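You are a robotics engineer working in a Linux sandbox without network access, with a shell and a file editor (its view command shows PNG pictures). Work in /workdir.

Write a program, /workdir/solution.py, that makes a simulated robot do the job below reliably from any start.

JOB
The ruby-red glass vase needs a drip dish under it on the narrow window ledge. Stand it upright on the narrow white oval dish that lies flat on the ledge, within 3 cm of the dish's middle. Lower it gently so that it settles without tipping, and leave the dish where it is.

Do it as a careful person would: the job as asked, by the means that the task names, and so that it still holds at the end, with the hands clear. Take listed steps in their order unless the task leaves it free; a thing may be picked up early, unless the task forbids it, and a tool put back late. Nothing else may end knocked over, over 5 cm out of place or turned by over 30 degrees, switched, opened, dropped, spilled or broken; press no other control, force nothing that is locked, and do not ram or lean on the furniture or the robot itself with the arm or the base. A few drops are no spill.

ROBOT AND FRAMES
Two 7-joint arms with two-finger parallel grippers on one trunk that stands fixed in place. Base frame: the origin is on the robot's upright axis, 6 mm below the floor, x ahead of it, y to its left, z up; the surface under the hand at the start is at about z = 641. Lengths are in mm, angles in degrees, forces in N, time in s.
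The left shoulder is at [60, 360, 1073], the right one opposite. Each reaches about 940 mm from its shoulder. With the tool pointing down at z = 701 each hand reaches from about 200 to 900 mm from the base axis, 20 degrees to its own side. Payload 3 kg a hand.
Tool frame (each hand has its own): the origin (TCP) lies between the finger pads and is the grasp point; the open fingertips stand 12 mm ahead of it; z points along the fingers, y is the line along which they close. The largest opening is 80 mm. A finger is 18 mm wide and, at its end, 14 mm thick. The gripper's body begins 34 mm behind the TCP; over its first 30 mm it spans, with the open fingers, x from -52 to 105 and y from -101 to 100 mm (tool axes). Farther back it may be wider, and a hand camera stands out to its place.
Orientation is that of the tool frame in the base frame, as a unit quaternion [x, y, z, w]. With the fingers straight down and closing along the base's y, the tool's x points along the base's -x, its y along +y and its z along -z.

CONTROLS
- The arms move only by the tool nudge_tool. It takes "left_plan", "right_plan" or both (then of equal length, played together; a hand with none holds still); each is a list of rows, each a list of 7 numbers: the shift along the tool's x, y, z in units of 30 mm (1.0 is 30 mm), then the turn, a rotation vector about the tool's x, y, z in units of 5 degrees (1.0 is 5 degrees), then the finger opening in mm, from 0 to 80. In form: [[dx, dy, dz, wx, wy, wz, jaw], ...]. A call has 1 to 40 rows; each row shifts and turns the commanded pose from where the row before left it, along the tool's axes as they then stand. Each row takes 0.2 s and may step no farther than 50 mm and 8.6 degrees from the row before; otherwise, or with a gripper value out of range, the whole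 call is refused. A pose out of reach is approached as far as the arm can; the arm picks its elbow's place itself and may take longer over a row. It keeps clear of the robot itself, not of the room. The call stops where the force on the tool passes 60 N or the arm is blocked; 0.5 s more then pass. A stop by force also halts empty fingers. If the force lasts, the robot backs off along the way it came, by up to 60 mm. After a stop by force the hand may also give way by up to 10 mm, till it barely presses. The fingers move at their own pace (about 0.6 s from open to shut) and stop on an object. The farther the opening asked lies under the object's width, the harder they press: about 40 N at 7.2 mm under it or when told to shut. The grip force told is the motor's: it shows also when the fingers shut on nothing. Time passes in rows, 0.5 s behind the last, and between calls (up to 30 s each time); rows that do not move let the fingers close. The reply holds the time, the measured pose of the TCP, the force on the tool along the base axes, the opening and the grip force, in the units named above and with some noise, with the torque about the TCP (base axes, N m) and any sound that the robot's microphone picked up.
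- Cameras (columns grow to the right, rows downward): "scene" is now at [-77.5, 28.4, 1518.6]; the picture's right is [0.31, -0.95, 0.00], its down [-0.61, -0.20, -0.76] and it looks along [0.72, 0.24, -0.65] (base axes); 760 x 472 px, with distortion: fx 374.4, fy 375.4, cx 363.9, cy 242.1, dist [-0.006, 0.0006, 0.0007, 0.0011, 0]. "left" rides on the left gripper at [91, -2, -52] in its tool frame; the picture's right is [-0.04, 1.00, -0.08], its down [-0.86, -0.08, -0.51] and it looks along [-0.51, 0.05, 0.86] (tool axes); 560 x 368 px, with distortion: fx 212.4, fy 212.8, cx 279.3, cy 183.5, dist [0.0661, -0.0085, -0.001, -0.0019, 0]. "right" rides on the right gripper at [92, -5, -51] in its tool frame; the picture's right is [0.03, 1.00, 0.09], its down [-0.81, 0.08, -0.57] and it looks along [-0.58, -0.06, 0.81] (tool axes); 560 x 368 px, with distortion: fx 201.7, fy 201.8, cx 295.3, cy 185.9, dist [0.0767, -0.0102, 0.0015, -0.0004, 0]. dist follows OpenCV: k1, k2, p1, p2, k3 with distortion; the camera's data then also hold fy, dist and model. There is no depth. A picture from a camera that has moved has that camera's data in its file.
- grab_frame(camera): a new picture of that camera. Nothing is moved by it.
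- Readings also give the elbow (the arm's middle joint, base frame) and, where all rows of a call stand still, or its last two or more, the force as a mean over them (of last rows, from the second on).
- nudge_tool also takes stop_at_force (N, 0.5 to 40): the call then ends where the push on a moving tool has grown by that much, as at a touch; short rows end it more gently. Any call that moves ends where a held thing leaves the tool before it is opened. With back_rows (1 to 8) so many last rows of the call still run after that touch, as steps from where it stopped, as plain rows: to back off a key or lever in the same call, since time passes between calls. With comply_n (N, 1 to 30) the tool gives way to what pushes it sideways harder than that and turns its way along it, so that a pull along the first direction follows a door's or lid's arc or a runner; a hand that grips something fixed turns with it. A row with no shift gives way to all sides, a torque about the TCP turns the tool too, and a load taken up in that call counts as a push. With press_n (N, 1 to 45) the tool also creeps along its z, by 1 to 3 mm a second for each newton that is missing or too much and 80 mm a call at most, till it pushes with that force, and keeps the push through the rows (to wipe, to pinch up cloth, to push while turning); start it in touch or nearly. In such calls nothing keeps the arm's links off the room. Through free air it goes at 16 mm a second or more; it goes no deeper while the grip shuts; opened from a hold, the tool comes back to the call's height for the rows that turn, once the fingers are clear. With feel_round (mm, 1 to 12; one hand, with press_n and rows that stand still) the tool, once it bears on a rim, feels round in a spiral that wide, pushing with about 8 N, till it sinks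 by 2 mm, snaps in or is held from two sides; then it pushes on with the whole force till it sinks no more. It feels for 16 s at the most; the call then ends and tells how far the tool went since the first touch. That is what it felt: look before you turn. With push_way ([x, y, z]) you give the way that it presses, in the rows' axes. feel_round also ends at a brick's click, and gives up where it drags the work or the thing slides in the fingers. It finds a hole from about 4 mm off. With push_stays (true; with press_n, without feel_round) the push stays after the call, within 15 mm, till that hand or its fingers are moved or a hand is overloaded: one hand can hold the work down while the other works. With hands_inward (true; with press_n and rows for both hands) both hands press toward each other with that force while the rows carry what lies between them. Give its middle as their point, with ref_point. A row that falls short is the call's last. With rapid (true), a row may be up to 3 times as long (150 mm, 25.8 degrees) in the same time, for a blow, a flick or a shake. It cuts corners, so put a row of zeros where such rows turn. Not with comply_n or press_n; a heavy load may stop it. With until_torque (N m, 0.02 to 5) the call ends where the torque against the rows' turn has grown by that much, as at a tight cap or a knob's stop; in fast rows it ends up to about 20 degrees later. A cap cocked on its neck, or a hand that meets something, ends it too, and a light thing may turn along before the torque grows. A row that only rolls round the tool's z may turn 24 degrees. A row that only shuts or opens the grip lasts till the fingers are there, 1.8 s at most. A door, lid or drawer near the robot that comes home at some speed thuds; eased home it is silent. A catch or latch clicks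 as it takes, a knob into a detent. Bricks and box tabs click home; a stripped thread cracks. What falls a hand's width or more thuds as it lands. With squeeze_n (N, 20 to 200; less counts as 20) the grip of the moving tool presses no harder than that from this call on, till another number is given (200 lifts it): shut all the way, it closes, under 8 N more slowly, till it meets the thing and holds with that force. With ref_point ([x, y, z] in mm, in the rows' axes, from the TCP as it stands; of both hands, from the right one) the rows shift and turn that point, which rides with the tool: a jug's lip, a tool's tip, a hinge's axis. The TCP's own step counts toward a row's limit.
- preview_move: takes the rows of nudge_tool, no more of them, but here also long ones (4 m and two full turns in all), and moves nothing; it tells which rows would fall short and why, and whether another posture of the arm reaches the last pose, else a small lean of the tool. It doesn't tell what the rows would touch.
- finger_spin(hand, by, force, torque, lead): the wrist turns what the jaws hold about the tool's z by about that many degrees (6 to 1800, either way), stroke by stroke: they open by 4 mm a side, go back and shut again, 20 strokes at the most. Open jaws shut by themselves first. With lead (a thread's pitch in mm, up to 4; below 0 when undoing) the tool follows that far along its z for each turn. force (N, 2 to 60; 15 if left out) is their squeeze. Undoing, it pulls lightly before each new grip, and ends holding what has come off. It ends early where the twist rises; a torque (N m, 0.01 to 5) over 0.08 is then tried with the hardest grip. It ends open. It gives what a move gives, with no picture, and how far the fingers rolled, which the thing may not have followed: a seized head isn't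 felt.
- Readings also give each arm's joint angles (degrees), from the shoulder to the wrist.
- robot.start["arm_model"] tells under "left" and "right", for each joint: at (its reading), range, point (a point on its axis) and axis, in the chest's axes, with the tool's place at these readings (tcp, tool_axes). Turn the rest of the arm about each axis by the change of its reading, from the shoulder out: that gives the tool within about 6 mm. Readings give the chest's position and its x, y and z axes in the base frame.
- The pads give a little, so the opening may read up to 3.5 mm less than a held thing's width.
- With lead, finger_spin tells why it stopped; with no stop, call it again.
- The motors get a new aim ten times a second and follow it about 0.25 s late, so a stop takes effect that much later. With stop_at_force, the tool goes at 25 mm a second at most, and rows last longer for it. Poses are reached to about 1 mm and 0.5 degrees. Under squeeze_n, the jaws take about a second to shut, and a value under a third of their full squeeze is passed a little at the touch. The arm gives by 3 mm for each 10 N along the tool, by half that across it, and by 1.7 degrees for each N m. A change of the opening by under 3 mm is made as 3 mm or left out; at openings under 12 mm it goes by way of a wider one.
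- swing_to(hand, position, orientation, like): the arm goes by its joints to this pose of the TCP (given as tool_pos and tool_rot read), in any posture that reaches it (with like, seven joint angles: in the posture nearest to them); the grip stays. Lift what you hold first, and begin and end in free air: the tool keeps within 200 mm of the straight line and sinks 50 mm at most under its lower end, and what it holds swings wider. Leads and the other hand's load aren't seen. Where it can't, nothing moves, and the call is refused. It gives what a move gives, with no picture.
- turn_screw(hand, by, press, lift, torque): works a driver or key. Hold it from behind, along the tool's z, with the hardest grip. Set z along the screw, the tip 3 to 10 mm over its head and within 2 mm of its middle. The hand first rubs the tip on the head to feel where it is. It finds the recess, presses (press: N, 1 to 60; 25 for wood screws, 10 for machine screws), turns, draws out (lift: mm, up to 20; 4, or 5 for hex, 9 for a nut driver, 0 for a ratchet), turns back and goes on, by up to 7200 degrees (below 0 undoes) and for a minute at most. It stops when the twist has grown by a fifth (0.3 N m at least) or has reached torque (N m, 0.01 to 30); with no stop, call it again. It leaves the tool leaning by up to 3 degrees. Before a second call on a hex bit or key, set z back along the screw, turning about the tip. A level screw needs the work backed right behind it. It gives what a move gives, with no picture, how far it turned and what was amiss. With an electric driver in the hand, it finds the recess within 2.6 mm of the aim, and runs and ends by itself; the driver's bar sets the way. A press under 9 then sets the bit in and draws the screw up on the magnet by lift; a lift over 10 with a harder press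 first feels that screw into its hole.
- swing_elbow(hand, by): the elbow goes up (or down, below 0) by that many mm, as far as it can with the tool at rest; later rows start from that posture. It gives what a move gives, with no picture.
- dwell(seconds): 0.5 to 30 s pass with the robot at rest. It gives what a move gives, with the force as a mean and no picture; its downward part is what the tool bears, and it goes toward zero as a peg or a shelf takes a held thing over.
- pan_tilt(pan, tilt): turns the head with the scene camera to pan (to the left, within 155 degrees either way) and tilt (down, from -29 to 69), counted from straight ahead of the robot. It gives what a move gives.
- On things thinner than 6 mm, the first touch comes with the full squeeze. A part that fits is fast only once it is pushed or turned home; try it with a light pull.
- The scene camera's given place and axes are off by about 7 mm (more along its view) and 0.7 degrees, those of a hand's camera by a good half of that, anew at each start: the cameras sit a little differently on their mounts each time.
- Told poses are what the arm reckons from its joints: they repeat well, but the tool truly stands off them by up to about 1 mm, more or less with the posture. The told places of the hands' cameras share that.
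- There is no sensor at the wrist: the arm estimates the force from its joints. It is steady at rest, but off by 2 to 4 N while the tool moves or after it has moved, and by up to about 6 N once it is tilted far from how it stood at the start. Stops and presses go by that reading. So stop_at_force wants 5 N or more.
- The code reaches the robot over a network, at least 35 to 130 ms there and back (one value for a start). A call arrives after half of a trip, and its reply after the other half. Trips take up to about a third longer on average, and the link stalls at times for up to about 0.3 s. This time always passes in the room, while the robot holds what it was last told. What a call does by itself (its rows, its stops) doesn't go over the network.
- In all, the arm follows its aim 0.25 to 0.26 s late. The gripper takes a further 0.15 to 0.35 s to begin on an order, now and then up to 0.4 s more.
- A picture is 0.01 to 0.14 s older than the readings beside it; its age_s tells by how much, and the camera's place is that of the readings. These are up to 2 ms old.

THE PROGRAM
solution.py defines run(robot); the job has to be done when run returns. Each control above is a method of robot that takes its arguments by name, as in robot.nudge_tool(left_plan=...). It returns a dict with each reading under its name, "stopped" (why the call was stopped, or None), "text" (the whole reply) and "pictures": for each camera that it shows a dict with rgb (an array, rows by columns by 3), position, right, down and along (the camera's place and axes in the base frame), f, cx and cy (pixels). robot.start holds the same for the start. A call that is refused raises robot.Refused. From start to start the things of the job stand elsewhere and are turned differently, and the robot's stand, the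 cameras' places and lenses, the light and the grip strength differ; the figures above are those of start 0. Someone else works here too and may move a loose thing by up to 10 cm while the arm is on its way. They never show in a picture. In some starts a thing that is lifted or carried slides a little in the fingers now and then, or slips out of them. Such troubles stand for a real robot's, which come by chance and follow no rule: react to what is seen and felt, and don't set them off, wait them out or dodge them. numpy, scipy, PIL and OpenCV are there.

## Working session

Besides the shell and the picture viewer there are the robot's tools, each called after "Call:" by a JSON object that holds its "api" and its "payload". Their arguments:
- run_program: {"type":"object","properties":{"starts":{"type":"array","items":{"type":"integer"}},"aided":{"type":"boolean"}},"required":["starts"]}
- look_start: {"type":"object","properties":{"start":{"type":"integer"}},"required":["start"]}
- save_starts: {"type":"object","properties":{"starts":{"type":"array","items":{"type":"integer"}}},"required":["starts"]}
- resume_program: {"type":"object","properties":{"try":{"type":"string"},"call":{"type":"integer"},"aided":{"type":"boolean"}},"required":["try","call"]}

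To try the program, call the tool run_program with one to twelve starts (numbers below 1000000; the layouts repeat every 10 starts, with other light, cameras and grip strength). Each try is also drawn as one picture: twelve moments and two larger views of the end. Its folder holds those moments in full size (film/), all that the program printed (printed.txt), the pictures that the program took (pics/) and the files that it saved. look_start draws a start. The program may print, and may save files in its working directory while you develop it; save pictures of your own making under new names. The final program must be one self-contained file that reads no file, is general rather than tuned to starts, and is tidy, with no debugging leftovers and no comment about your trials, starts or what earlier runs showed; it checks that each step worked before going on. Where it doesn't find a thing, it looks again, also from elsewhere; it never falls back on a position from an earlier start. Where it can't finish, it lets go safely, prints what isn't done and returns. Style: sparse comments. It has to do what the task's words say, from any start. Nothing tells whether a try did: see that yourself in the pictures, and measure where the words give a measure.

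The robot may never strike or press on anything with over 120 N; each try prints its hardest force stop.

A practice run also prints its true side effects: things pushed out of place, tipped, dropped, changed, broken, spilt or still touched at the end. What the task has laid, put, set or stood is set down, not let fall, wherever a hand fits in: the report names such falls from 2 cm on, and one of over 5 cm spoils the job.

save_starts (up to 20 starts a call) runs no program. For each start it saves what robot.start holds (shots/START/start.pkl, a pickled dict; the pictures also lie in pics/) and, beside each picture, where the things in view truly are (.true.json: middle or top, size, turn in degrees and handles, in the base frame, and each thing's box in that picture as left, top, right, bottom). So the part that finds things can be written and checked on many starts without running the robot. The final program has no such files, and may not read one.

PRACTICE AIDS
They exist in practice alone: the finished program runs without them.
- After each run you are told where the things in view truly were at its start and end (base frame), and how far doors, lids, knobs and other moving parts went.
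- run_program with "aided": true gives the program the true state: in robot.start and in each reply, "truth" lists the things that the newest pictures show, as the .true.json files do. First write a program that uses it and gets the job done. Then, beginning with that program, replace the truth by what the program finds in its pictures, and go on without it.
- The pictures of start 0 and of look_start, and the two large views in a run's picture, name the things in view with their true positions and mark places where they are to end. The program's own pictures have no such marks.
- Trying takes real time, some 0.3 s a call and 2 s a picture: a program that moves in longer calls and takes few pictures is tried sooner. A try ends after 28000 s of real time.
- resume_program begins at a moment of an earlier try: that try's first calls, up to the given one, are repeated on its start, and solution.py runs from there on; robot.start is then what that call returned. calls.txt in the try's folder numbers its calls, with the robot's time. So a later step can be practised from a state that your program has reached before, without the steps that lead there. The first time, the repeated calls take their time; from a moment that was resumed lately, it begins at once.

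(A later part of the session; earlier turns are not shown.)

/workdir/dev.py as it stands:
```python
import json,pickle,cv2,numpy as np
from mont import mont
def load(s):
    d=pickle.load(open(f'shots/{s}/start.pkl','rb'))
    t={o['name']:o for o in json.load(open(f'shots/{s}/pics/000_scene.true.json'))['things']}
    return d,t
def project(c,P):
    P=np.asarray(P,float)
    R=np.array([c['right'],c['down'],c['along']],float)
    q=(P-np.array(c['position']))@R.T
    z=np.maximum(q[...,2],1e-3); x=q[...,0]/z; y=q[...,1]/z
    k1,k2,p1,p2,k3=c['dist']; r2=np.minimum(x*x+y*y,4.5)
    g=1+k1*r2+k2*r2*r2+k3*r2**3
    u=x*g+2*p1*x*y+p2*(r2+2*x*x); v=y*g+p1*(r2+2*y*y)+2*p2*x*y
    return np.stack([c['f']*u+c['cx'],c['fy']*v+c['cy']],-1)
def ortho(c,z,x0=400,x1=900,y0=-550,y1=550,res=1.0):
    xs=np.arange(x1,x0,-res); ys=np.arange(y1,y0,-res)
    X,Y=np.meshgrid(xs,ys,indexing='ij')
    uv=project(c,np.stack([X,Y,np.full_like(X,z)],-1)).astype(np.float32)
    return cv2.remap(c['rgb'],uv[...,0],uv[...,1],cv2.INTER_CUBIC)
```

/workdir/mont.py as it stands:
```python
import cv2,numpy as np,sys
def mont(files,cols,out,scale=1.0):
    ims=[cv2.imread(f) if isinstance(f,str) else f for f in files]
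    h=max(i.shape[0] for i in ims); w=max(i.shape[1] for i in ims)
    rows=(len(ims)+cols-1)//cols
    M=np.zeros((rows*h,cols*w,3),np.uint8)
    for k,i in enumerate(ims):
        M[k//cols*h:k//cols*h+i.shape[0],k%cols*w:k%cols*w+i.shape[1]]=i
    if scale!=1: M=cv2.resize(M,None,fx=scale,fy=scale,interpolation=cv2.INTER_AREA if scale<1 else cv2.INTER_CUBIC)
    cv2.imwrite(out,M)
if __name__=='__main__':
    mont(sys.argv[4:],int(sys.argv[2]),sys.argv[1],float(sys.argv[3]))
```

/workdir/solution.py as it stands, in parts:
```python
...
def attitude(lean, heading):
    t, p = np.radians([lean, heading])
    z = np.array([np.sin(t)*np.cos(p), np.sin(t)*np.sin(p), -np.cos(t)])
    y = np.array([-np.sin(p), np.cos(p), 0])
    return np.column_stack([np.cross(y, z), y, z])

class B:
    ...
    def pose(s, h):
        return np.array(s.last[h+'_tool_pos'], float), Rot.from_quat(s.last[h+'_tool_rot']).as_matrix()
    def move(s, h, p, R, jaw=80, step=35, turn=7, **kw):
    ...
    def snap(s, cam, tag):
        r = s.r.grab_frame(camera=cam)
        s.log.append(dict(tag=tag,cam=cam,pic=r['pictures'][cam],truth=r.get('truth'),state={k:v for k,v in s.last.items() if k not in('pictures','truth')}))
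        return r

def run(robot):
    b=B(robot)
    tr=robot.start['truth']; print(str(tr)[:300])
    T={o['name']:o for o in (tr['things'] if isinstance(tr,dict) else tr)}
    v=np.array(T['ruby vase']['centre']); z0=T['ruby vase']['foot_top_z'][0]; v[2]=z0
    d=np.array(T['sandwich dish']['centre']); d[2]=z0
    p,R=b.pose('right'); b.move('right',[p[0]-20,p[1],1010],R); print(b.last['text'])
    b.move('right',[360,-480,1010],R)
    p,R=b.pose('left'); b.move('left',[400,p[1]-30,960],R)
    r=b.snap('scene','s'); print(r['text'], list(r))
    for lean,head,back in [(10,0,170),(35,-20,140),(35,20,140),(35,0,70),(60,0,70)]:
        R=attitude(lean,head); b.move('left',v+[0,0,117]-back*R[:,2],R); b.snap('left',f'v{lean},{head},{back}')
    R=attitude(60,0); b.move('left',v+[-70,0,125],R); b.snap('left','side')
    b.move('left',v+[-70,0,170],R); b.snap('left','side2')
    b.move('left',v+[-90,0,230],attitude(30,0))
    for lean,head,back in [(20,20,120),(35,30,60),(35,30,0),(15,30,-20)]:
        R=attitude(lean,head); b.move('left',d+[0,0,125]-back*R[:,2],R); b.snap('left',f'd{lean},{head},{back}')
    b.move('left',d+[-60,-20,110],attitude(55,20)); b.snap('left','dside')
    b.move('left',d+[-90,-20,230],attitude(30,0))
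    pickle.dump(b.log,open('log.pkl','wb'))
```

```bash
cd /workdir; ls runs/002_start0 runs/002_start0/pics; head -50 runs/002_start0/printed.txt; python3 mont.py v/a.jpg 3 1.1 runs/002_start0/pics/*left.png
```

```text
runs/002_start0:
calls.txt
film
film.png
log.pkl
pics
printed.txt
solution.py

runs/002_start0/pics:
000_left.json
000_left.png
000_right.json
000_right.png
000_scene.json
000_scene.png
005_scene.json
005_scene.png
007_left.json
007_left.png
009_left.json
009_left.png
012_left.json
012_left.png
014_left.json
014_left.png
016_left.json
016_left.png
018_left.json
018_left.png
020_left.json
020_left.png
024_left.json
024_left.png
026_left.json
026_left.png
029_left.json
029_left.png
031_left.json
031_left.png
033_left.json
033_left.png
[{'name': 'ruby vase', 'centre': [606.0, -26.0, 708.0], 'size': [76.0, 76.0, 135.0], 'yaw': 140.0, 'tilt': 0, 'foot_top_z': [641.0, 776.0]}, {'name': 'sandwich dish', 'centre': [583.0, 180.0, 651.0], 'size': [100.0, 185.0, 20.0], 'yaw': -142.0, 'tilt': 0, 'foot_top_z': [641.0, 661.0]}, {'name': 'car
move right [ 474. -171. 1010.] err [-0.5  0.2  0. ] 0.16 None [-1.0, -0.5, -1.6] 80.0 0.0 [63.0, -14.4, -38.0, 140.9, -11.4, 51.0, 33.2] [] 1.4
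t: 1.4
left_tool_pos: [466.9, 268.5, 961.2]
left_tool_rot: [-0.001, 1.0, 0.0, 0.0]
left_wrist_force: [0.3, 0.5, 0.5]
left_wrist_torque: [-0.06, 0.01, 0.01]
left_finger_gap: 80.0
left_gripper_force: 0.2
left_joint angles: [6.2, -12.7, 6.7, 150.8, 2.3, 41.9, 11.1]
left_elbow: [70.0, 349.2, 1399.1]
right_tool_pos: [473.7, -171.1, 1010.0]
right_tool_rot: [0.0, 1.0, 0.0, 0.001]
right_wrist_force: [-1.0, -0.5, -1.6]
right_wrist_torque: [-0.02, -0.16, -0.08]
right_finger_gap: 80.0
right_gripper_force: 0.0
right_joint angles: [63.0, -14.4, -38.0, 140.9, -11.4, 51.0, 33.2]
right_elbow: [98.0, -397.0, 1394.8]
right joints allow a turn about the tool's z of: [90.0, -270.0]
chest position: [0.0, 0.0, 1072.9]
chest axes: [[1.0, 0.0, -0.0001], [0.0, 1.0, -0.0001], [0.0001, 0.0001, 1.0]]
head pan, tilt: [18.2, 40.3]
move right [ 360. -480. 1010.] err [ 1.1  0.2 -0.9] 0.11 None [-0.4, 2.0, 1.0] 80.0 0.1 [27.0, -52.8, -48.7, 160.0, -40.5, 67.1, 10.8] [] 4.7
move left [400. 239. 960.] err [0.2 0.4 0. ] 0.11 None [0.3, 1.4, -0.2] 80.0 0.0 [10.3, -23.1, 10.1, 160.6, 5.8, 42.2, 15.5] [] 5.9
taken ['stopped', 'text', 'taken', 'truth', 'pictures']
move left [576. -26. 925.] err [ 0.4 -0.7 -1.1] 0.5 None [-0.6, 0.6, 0.0] 80.0 0.1 [21.2, 24.6, 17.5, 110.8, -20.7, 39.9, 52.0] [] 8.5
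move left [531.   1. 873.] err [-0.7  0.2  1.1] 0.66 None [-2.2, -2.1, -0.7] 80.0 0.1 [46.7, 23.5, -16.5, 122.7, -102.1, 1.1, 115.3] [] 10.3
move left [531. -53. 873.] err [ 1.  -0.3 -0.4] 0.35 None [-1.9, -0.3, 0.8] 80.0 0.2 [54.9, 27.3, -10.0, 116.0, -53.5, 34.5, 111.3] [] 12.1
move left [566. -26. 815.] err [-1.   0.1  0.3] 0.31 None [-1.9, -1.8, -0.5] 80.0 0.1 [52.0, 35.1, -17.4, 115.2, -75.4, 12.1, 112.1] [] 13.3
move left [545. -26. 793.] err [ 0.4 -0.9 -0.1] 0.36 None [-2.0, -1.7, -0.8] 80.0 0.1 [109.6, 82.8, -69.0, 125.0, -30.5, -16.4, 119.9] [] 15.1
move left [536. -26. 766.] err [ 0.6  1.4 -0.6] 0.27 None [-2.3, -2.7, 0.0] 80.0 0.1 [110.9, 86.7, -66.7, 124.9, -25.3, -16.7, 119.9] [] 16.1
move left [536. -26. 811.] err [-0.9 -0.5 -0.2] 0.2 None [-1.2, -2.2, -2.2] 80.0 0.1 [111.6, 78.0, -65.1, 129.9, -8.9, -15.6, 97.4] [] 17.1
move left [516. -26. 871.] err [ 0.  -0.5  1.1] 0.37 None [-1.9, 0.0, -0.3] 80.0 0.1 [82.9, 28.3, -42.2, 130.1, -25.1, 8.1, 72.0] [] 18.8
move left [544. 166. 879.] err [-0.6 -0.6 -0.8] 0.38 None [-0.6, -1.4, -2.1] 80.0 0.0 [64.8, 15.3, -41.5, 142.1, -17.9, 12.6, 62.3] [] 20.6
move left [553. 163. 815.] err [0.9 1.  0.4] 0.38 None [-1.2, -1.3, 0.7] 80.0 0.1 [83.4, 40.7, -55.1, 140.0, -18.1, 0.4, 88.4] [] 21.8
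move left [583. 180. 766.] err [-0.6 -0.5 -0.6] 0.25 None [-1.0, -1.8, -0.3] 80.0 0.0 [73.0, 49.2, -47.8, 133.6, -16.9, -4.4, 87.9] [] 22.9
move left [587. 183. 747.] err [ 0.3  0.5 -0.2] 0.27 None [0.1, 1.1, -1.6] 80.0 0.0 [35.9, 36.8, -16.6, 127.8, -17.8, 7.8, 70.7] [] 24.2
move left [523. 160. 751.] err [-0.1  0.3 -0.1] 0.14 None [-1.4, -1.6, 0.3] 80.0 0.0 [103.3, 76.9, -55.6, 143.4, 1.8, -18.9, 97.2] [] 26.1
move left [493. 160. 871.] err [ 0.  -0.4  0.5] 0.41 None [-2.5, -1.0, -0.8] 80.0 0.1 [91.4, 22.7, -68.5, 154.0, -35.7, -12.0, 66.1] [] 27.8
```

View /workdir/runs/002_start0/film.png

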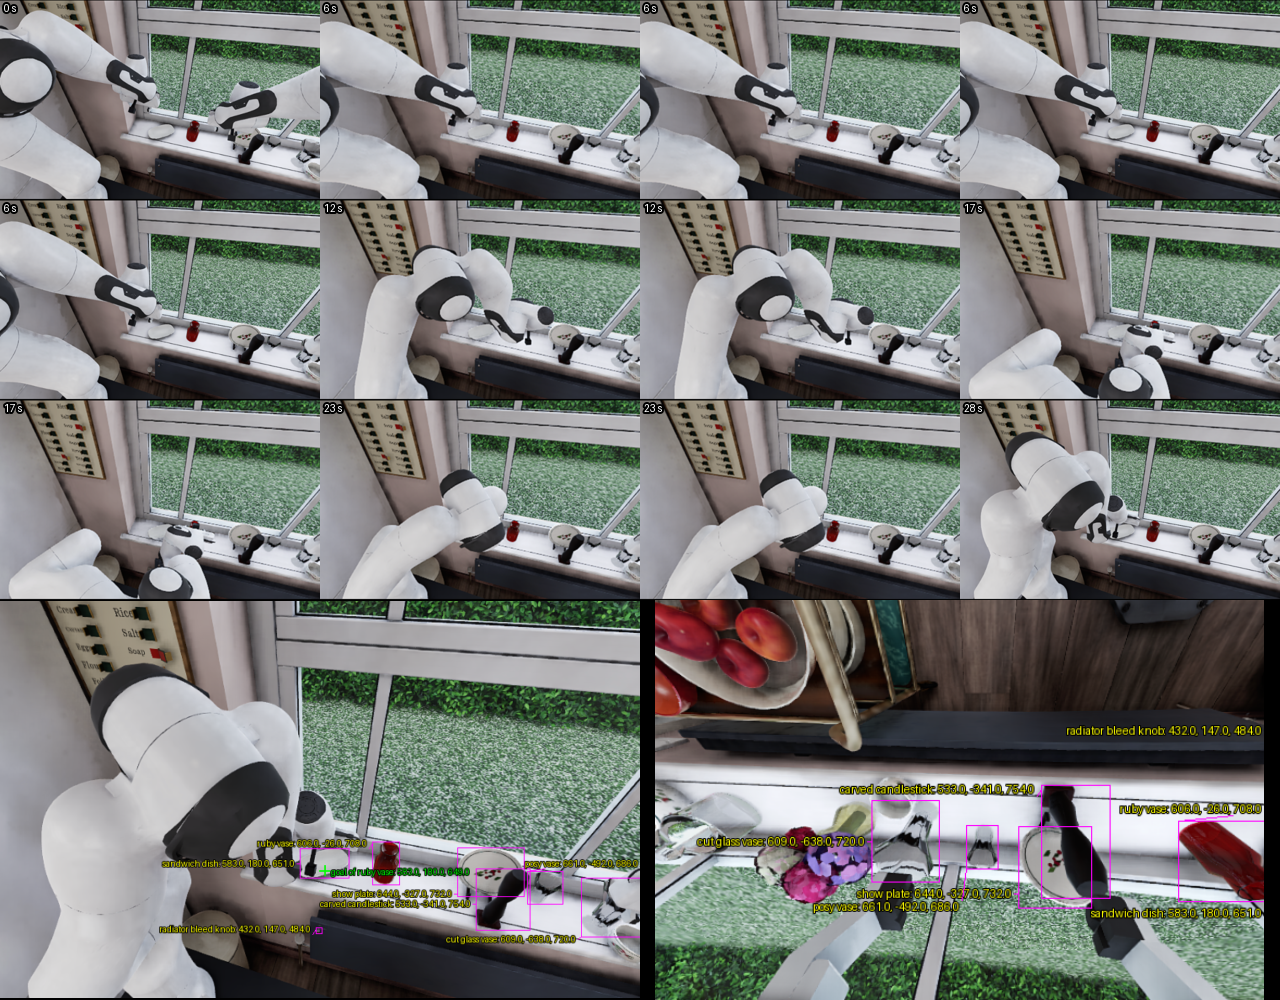

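View /workdir/v/a.jpg

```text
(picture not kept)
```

```bash
cd /workdir; cat runs/002_start3/calls.txt | cut -c1-150; python3 - <<'E'
from dev import *
for s in (3,):
    L=pickle.load(open(f'runs/002_start{s}/log.pkl','rb'))
    for e in L: print(e['tag'],e['state']['t'],[o['centre'] for o in e['truth'] if o['name'] in('ruby vase','sandwich dish')], e['pic']['age_s'])
ims=[]
L=pickle.load(open('runs/002_start0/log.pkl','rb'))
v=np.array([606,-26,641.])
for e in L:
    if e['tag'] in('side','v35,0,70','side2'):
        c=e['pic']; res=0.2
        Z,Y=np.meshgrid(np.arange(150,-25,-res),np.arange(55,-55,-res),indexing='ij')
        uv=project(c,v+np.stack([0*Y,Y,Z],-1)).astype(np.float32)
        o=cv2.remap(c['rgb'],uv[...,0],uv[...,1],cv2.INTER_CUBIC)[...,::-1].copy()
        for z in range(0,150,10): cv2.putText(o,str(z),(0,int((150-z)/res)),0,0.4,(0,255,255)); cv2.line(o,(0,int((150-z)/res)),(550,int((150-z)/res)),(0,155,155))
        for y in range(-50,55,10): cv2.line(o,(int((55-y)/res),0),(int((55-y)/res),900),(0,155,155))
        ims.append(o)
mont(ims,3,'v/a.jpg')
ims=[]
for s,d,yaw in ((0,[583,180,660],-142),(3,[564,212,659],-20)):
  L=pickle.load(open(f'runs/002_start{s}/log.pkl','rb'))
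  for e in L:
    if e['tag'] in('d20,20,120','d35,30,60','d15,30,-20'):
        c=e['pic']; res=0.3
        B,A=np.meshgrid(np.arange(110,-110,-res),np.arange(-70,70,res),indexing='ij')
        cs,sn=np.cos(np.radians(yaw)),np.sin(np.radians(yaw))
        uv=project(c,d+np.stack([cs*A-sn*B,sn*A+cs*B,0*A],-1)).astype(np.float32)
        o=cv2.remap(c['rgb'],uv[...,0],uv[...,1],cv2.INTER_CUBIC)[...,::-1].copy()
        m=o[300:430,200:260].mean(); o=np.clip((o-m)*3+128,0,255).astype(np.uint8)
        cv2.rectangle(o,(int(20/res),int(17.5/res)),(int(120/res),int(202.5/res)),(0,255,0))
        ims.append(o)
mont(ims,3,'v/b.jpg')
E
```

```text
1 1.4 s nudge_tool
2 4.5 s nudge_tool
3 5.5 s nudge_tool
4 5.6 s grab_frame
5 8.5 s nudge_tool
6 8.6 s grab_frame
7 12.2 s nudge_tool
8 12.3 s grab_frame
9 14.1 s nudge_tool
10 14.2 s grab_frame
11 15.5 s nudge_tool
12 15.6 s grab_frame
13 17.0 s nudge_tool
14 17.0 s grab_frame
15 17.8 s nudge_tool
16 17.9 s grab_frame
17 18.9 s nudge_tool
18 18.9 s grab_frame
19 20.5 s nudge_tool
20 22.3 s nudge_tool
21 22.3 s grab_frame
22 23.5 s nudge_tool
23 23.6 s grab_frame
24 24.6 s nudge_tool
25 24.6 s grab_frame
26 26.0 s nudge_tool
27 26.0 s grab_frame
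28 27.8 s nudge_tool
29 27.9 s grab_frame
30 29.6 s nudge_tool
s 5.5 [[549.0, 15.0, 707.0], [564.0, 212.0, 649.0]] 0.04
v10,0,170 8.5 [[549.0, 15.0, 707.0], [564.0, 212.0, 649.0]] 0.035
v35,-20,140 12.2 [[549.0, 15.0, 707.0], [564.0, 212.0, 649.0]] 0.038
v35,20,140 14.1 [[549.0, 15.0, 707.0], [564.0, 212.0, 649.0]] 0.03
v35,0,70 15.5 [[526.0, -68.0, 707.0], [564.0, 212.0, 649.0]] 0.043
v60,0,70 17.0 [[526.0, -68.0, 707.0], [564.0, 212.0, 649.0]] 0.023
side 17.8 [[526.0, -68.0, 707.0], [564.0, 212.0, 649.0]] 0.034
side2 18.9 [[526.0, -68.0, 707.0], [564.0, 212.0, 649.0]] 0.045
d20,20,120 22.3 [[526.0, -68.0, 707.0], [564.0, 212.0, 649.0]] 0.024
d35,30,60 23.5 [[526.0, -68.0, 707.0], [564.0, 212.0, 649.0]] 0.046
d35,30,0 24.6 [[526.0, -68.0, 707.0], [564.0, 212.0, 649.0]] 0.024
d15,30,-20 26.0 [[526.0, -68.0, 707.0], [564.0, 212.0, 649.0]] 0.03
dside 27.8 [[526.0, -68.0, 707.0], [564.0, 212.0, 649.0]] 0.045
```

View /workdir/v/a.jpg

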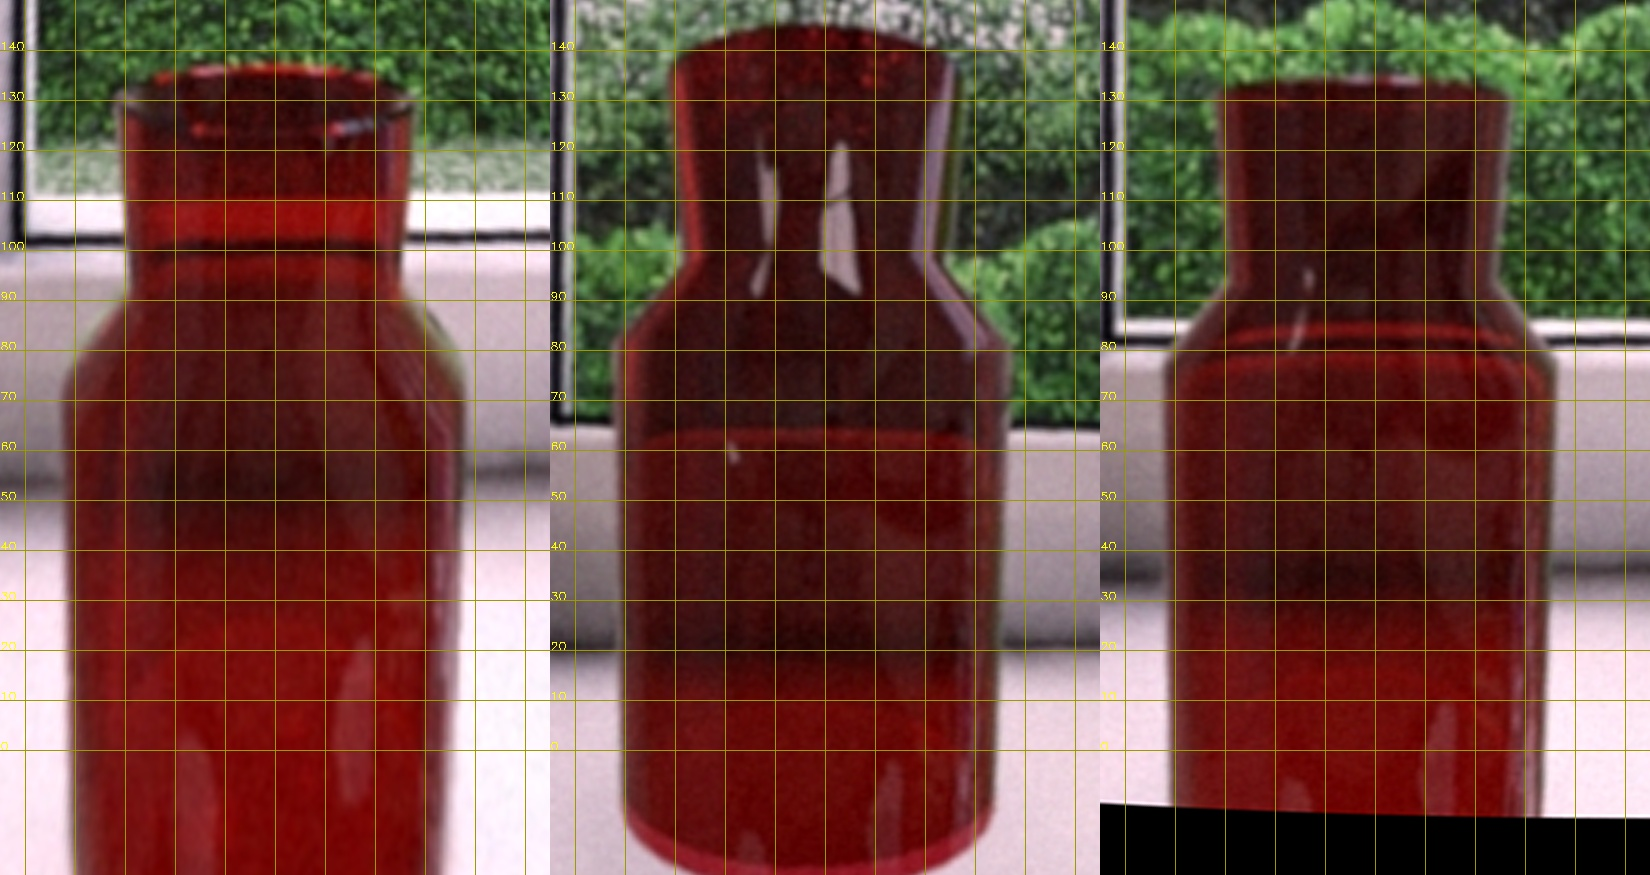

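View /workdir/v/b.jpg

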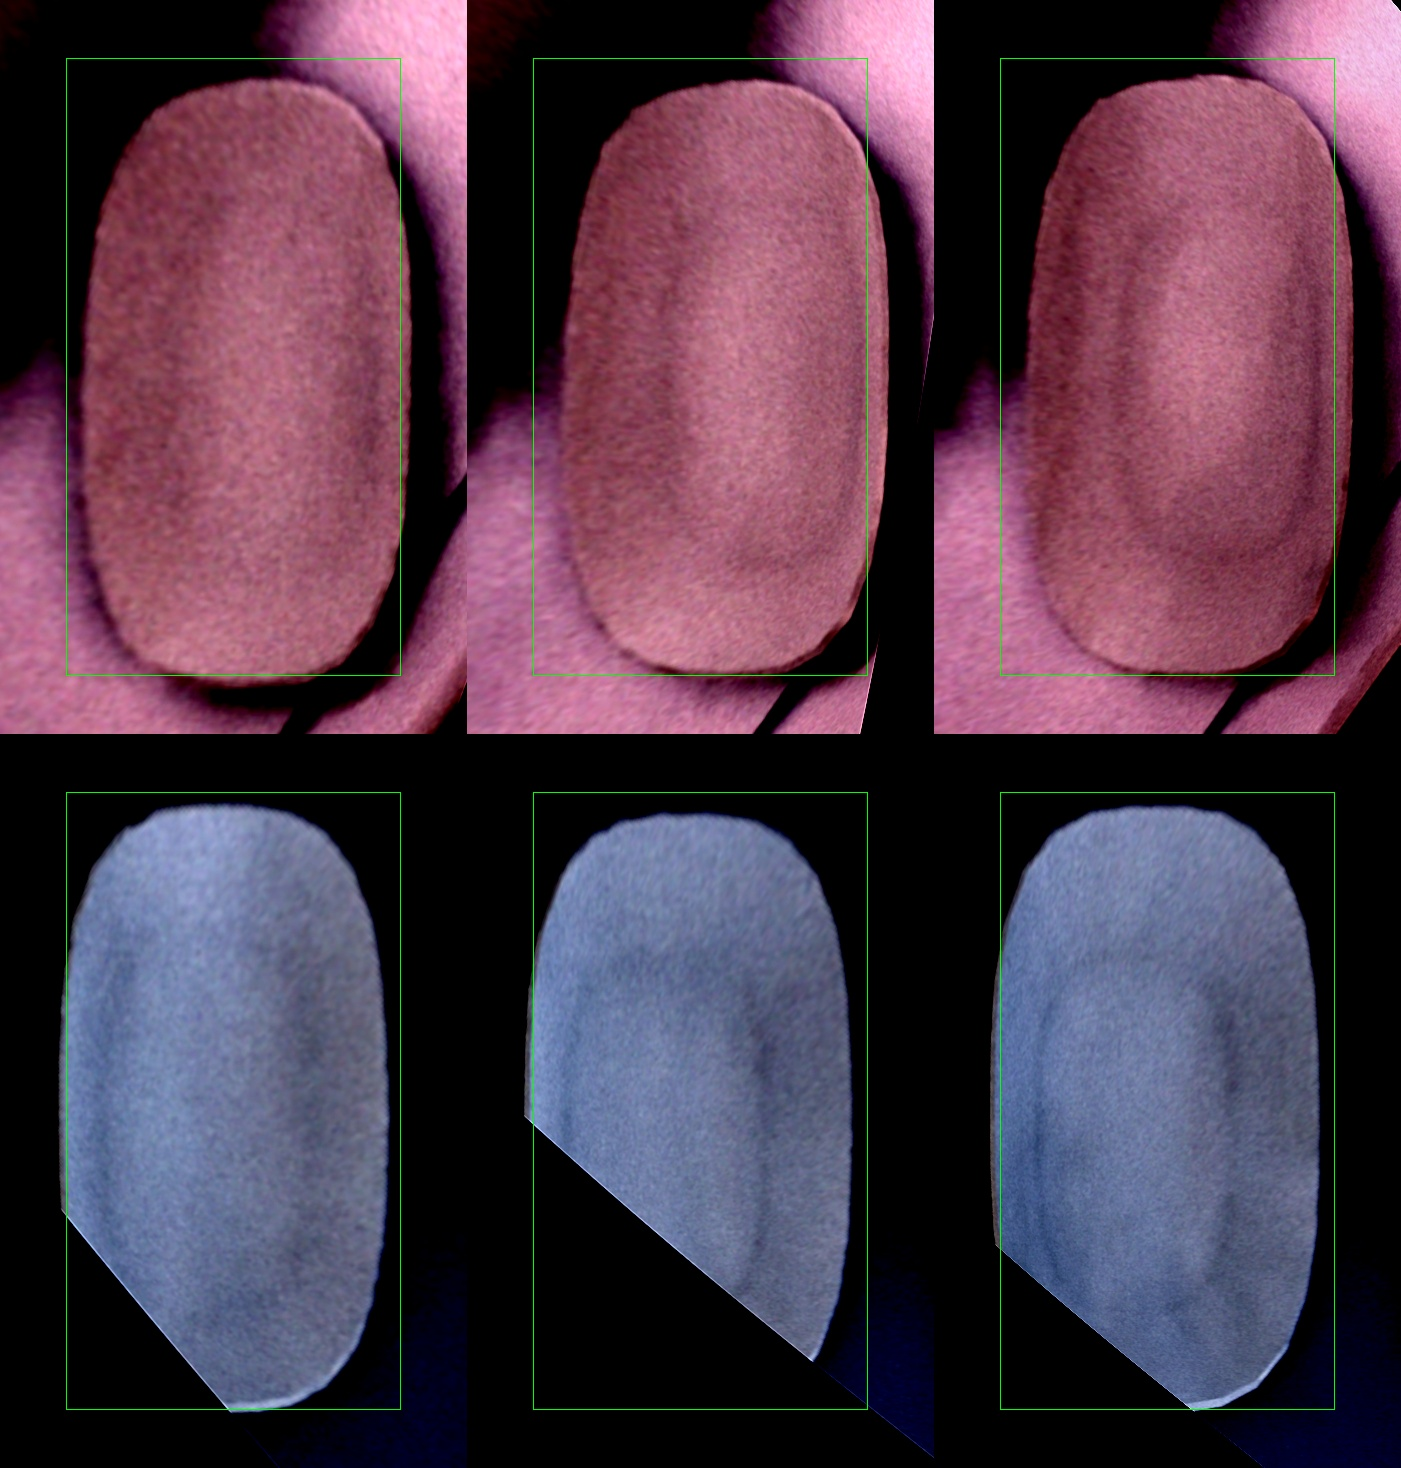

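```bash
cd /workdir; python3 - <<'E'
s=open('solution.py').read()
base=s[:s.index('def run(robot)')]
open('base_exp.py','w').write(base)
open('solution.py','w').write(base+'''
def run(robot):
    b=B(robot)
    def truth(tag,cam='left'):
        r=b.snap(cam,tag)
        T.update({o['name']:o for o in r['truth']})
        print('   ',tag,[(o['centre'],o['tilt'],o['foot_top_z']) for o in r['truth'] if o['name'] in('ruby vase','sandwich dish')], b.last['left_wrist_torque'], [l for l in b.last['text'].split('\\n') if 'sound' in l or 'heard' in l])
        return np.array([*T['ruby vase']['centre'][:2],z0]),np.array([*T['sandwich dish']['centre'][:2],z0])
    T={o['name']:o for o in robot.start['truth']}
    z0=T['ruby vase']['foot_top_z'][0]
    p,R=b.pose('right'); b.move('right',[p[0]-20,p[1],1010],R)
    b.move('right',[380,-450,1010],R)
    p,R=b.pose('left'); b.move('left',[420,p[1]-60,960],R)
    v,d=truth('a')
    hp=-12 if v[1]<-100 else 0
    hd=45 if d[1]>320 else 5
    R=attitude(22,hp)
    b.move('left',v+[0,0,118]-130*R[:,2],R); v,d=truth('far')
    for i in range(3):
        b.move('left',v+[0,0,118]-55*R[:,2],R); v0=v; v,d=truth('near')
        if np.linalg.norm(v-v0)<3: break
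    g=v+[0,0,115]-3*R[:,2]
    b.move('left',g,R,step=10); truth('at')
    b.last=robot.dwell(seconds=0.6); print(b.last['left_wrist_force'])
    b.last=robot.nudge_tool(left_plan=[[0,0,0,0,0,0,0]]*3); print(b.last['text']); truth('shut')
    b.move('left',g+[0,0,12],R,jaw=0,step=5); truth('lift')
    b.last=robot.dwell(seconds=0.6); print(b.last['left_wrist_force'])
    b.move('left',g+[0,0,32],R,jaw=0,step=7); truth('lift')
    R2=attitude(22,hd); g2=d+[0,0,115]-3*R2[:,2]
    b.move('left',(g+g2)/2+[0,0,32],attitude(22,(hp+hd)/2),jaw=0,step=20); v,d=truth('mid')
    g2=d+[0,0,115]-3*R2[:,2]
    b.move('left',g2+[0,0,32],R2,jaw=0,step=20); v,d=truth('over')
    g2=d+[0,0,115]-3*R2[:,2]
    b.move('left',g2+[0,0,32],R2,jaw=0,step=20)
    for h in (18,14,12,10,8,6,4):
        b.move('left',g2+[0,0,h],R2,jaw=0,step=4)
        b.last=robot.dwell(seconds=0.5); print(h,b.last['left_wrist_force'],b.last['left_wrist_torque'])
        if b.last['left_wrist_force'][2]>4: break
    truth('down')
    b.last=robot.nudge_tool(left_plan=[[0,0,0,0,0,0,80]]*3); truth('open')
    b.move('left',g2-70*R2[:,2],R2,step=15); truth('off')
    b.move('left',[430,130,930],attitude(0,0)); truth('end')
    if abs(d[0]-583)<2:
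        b.move('right',[430,-200,1000],attitude(50,90)); b.snap('right','hand')
    pickle.dump(b.log,open('log.pkl','wb'))
''')
E
```

```text
(no output)
```

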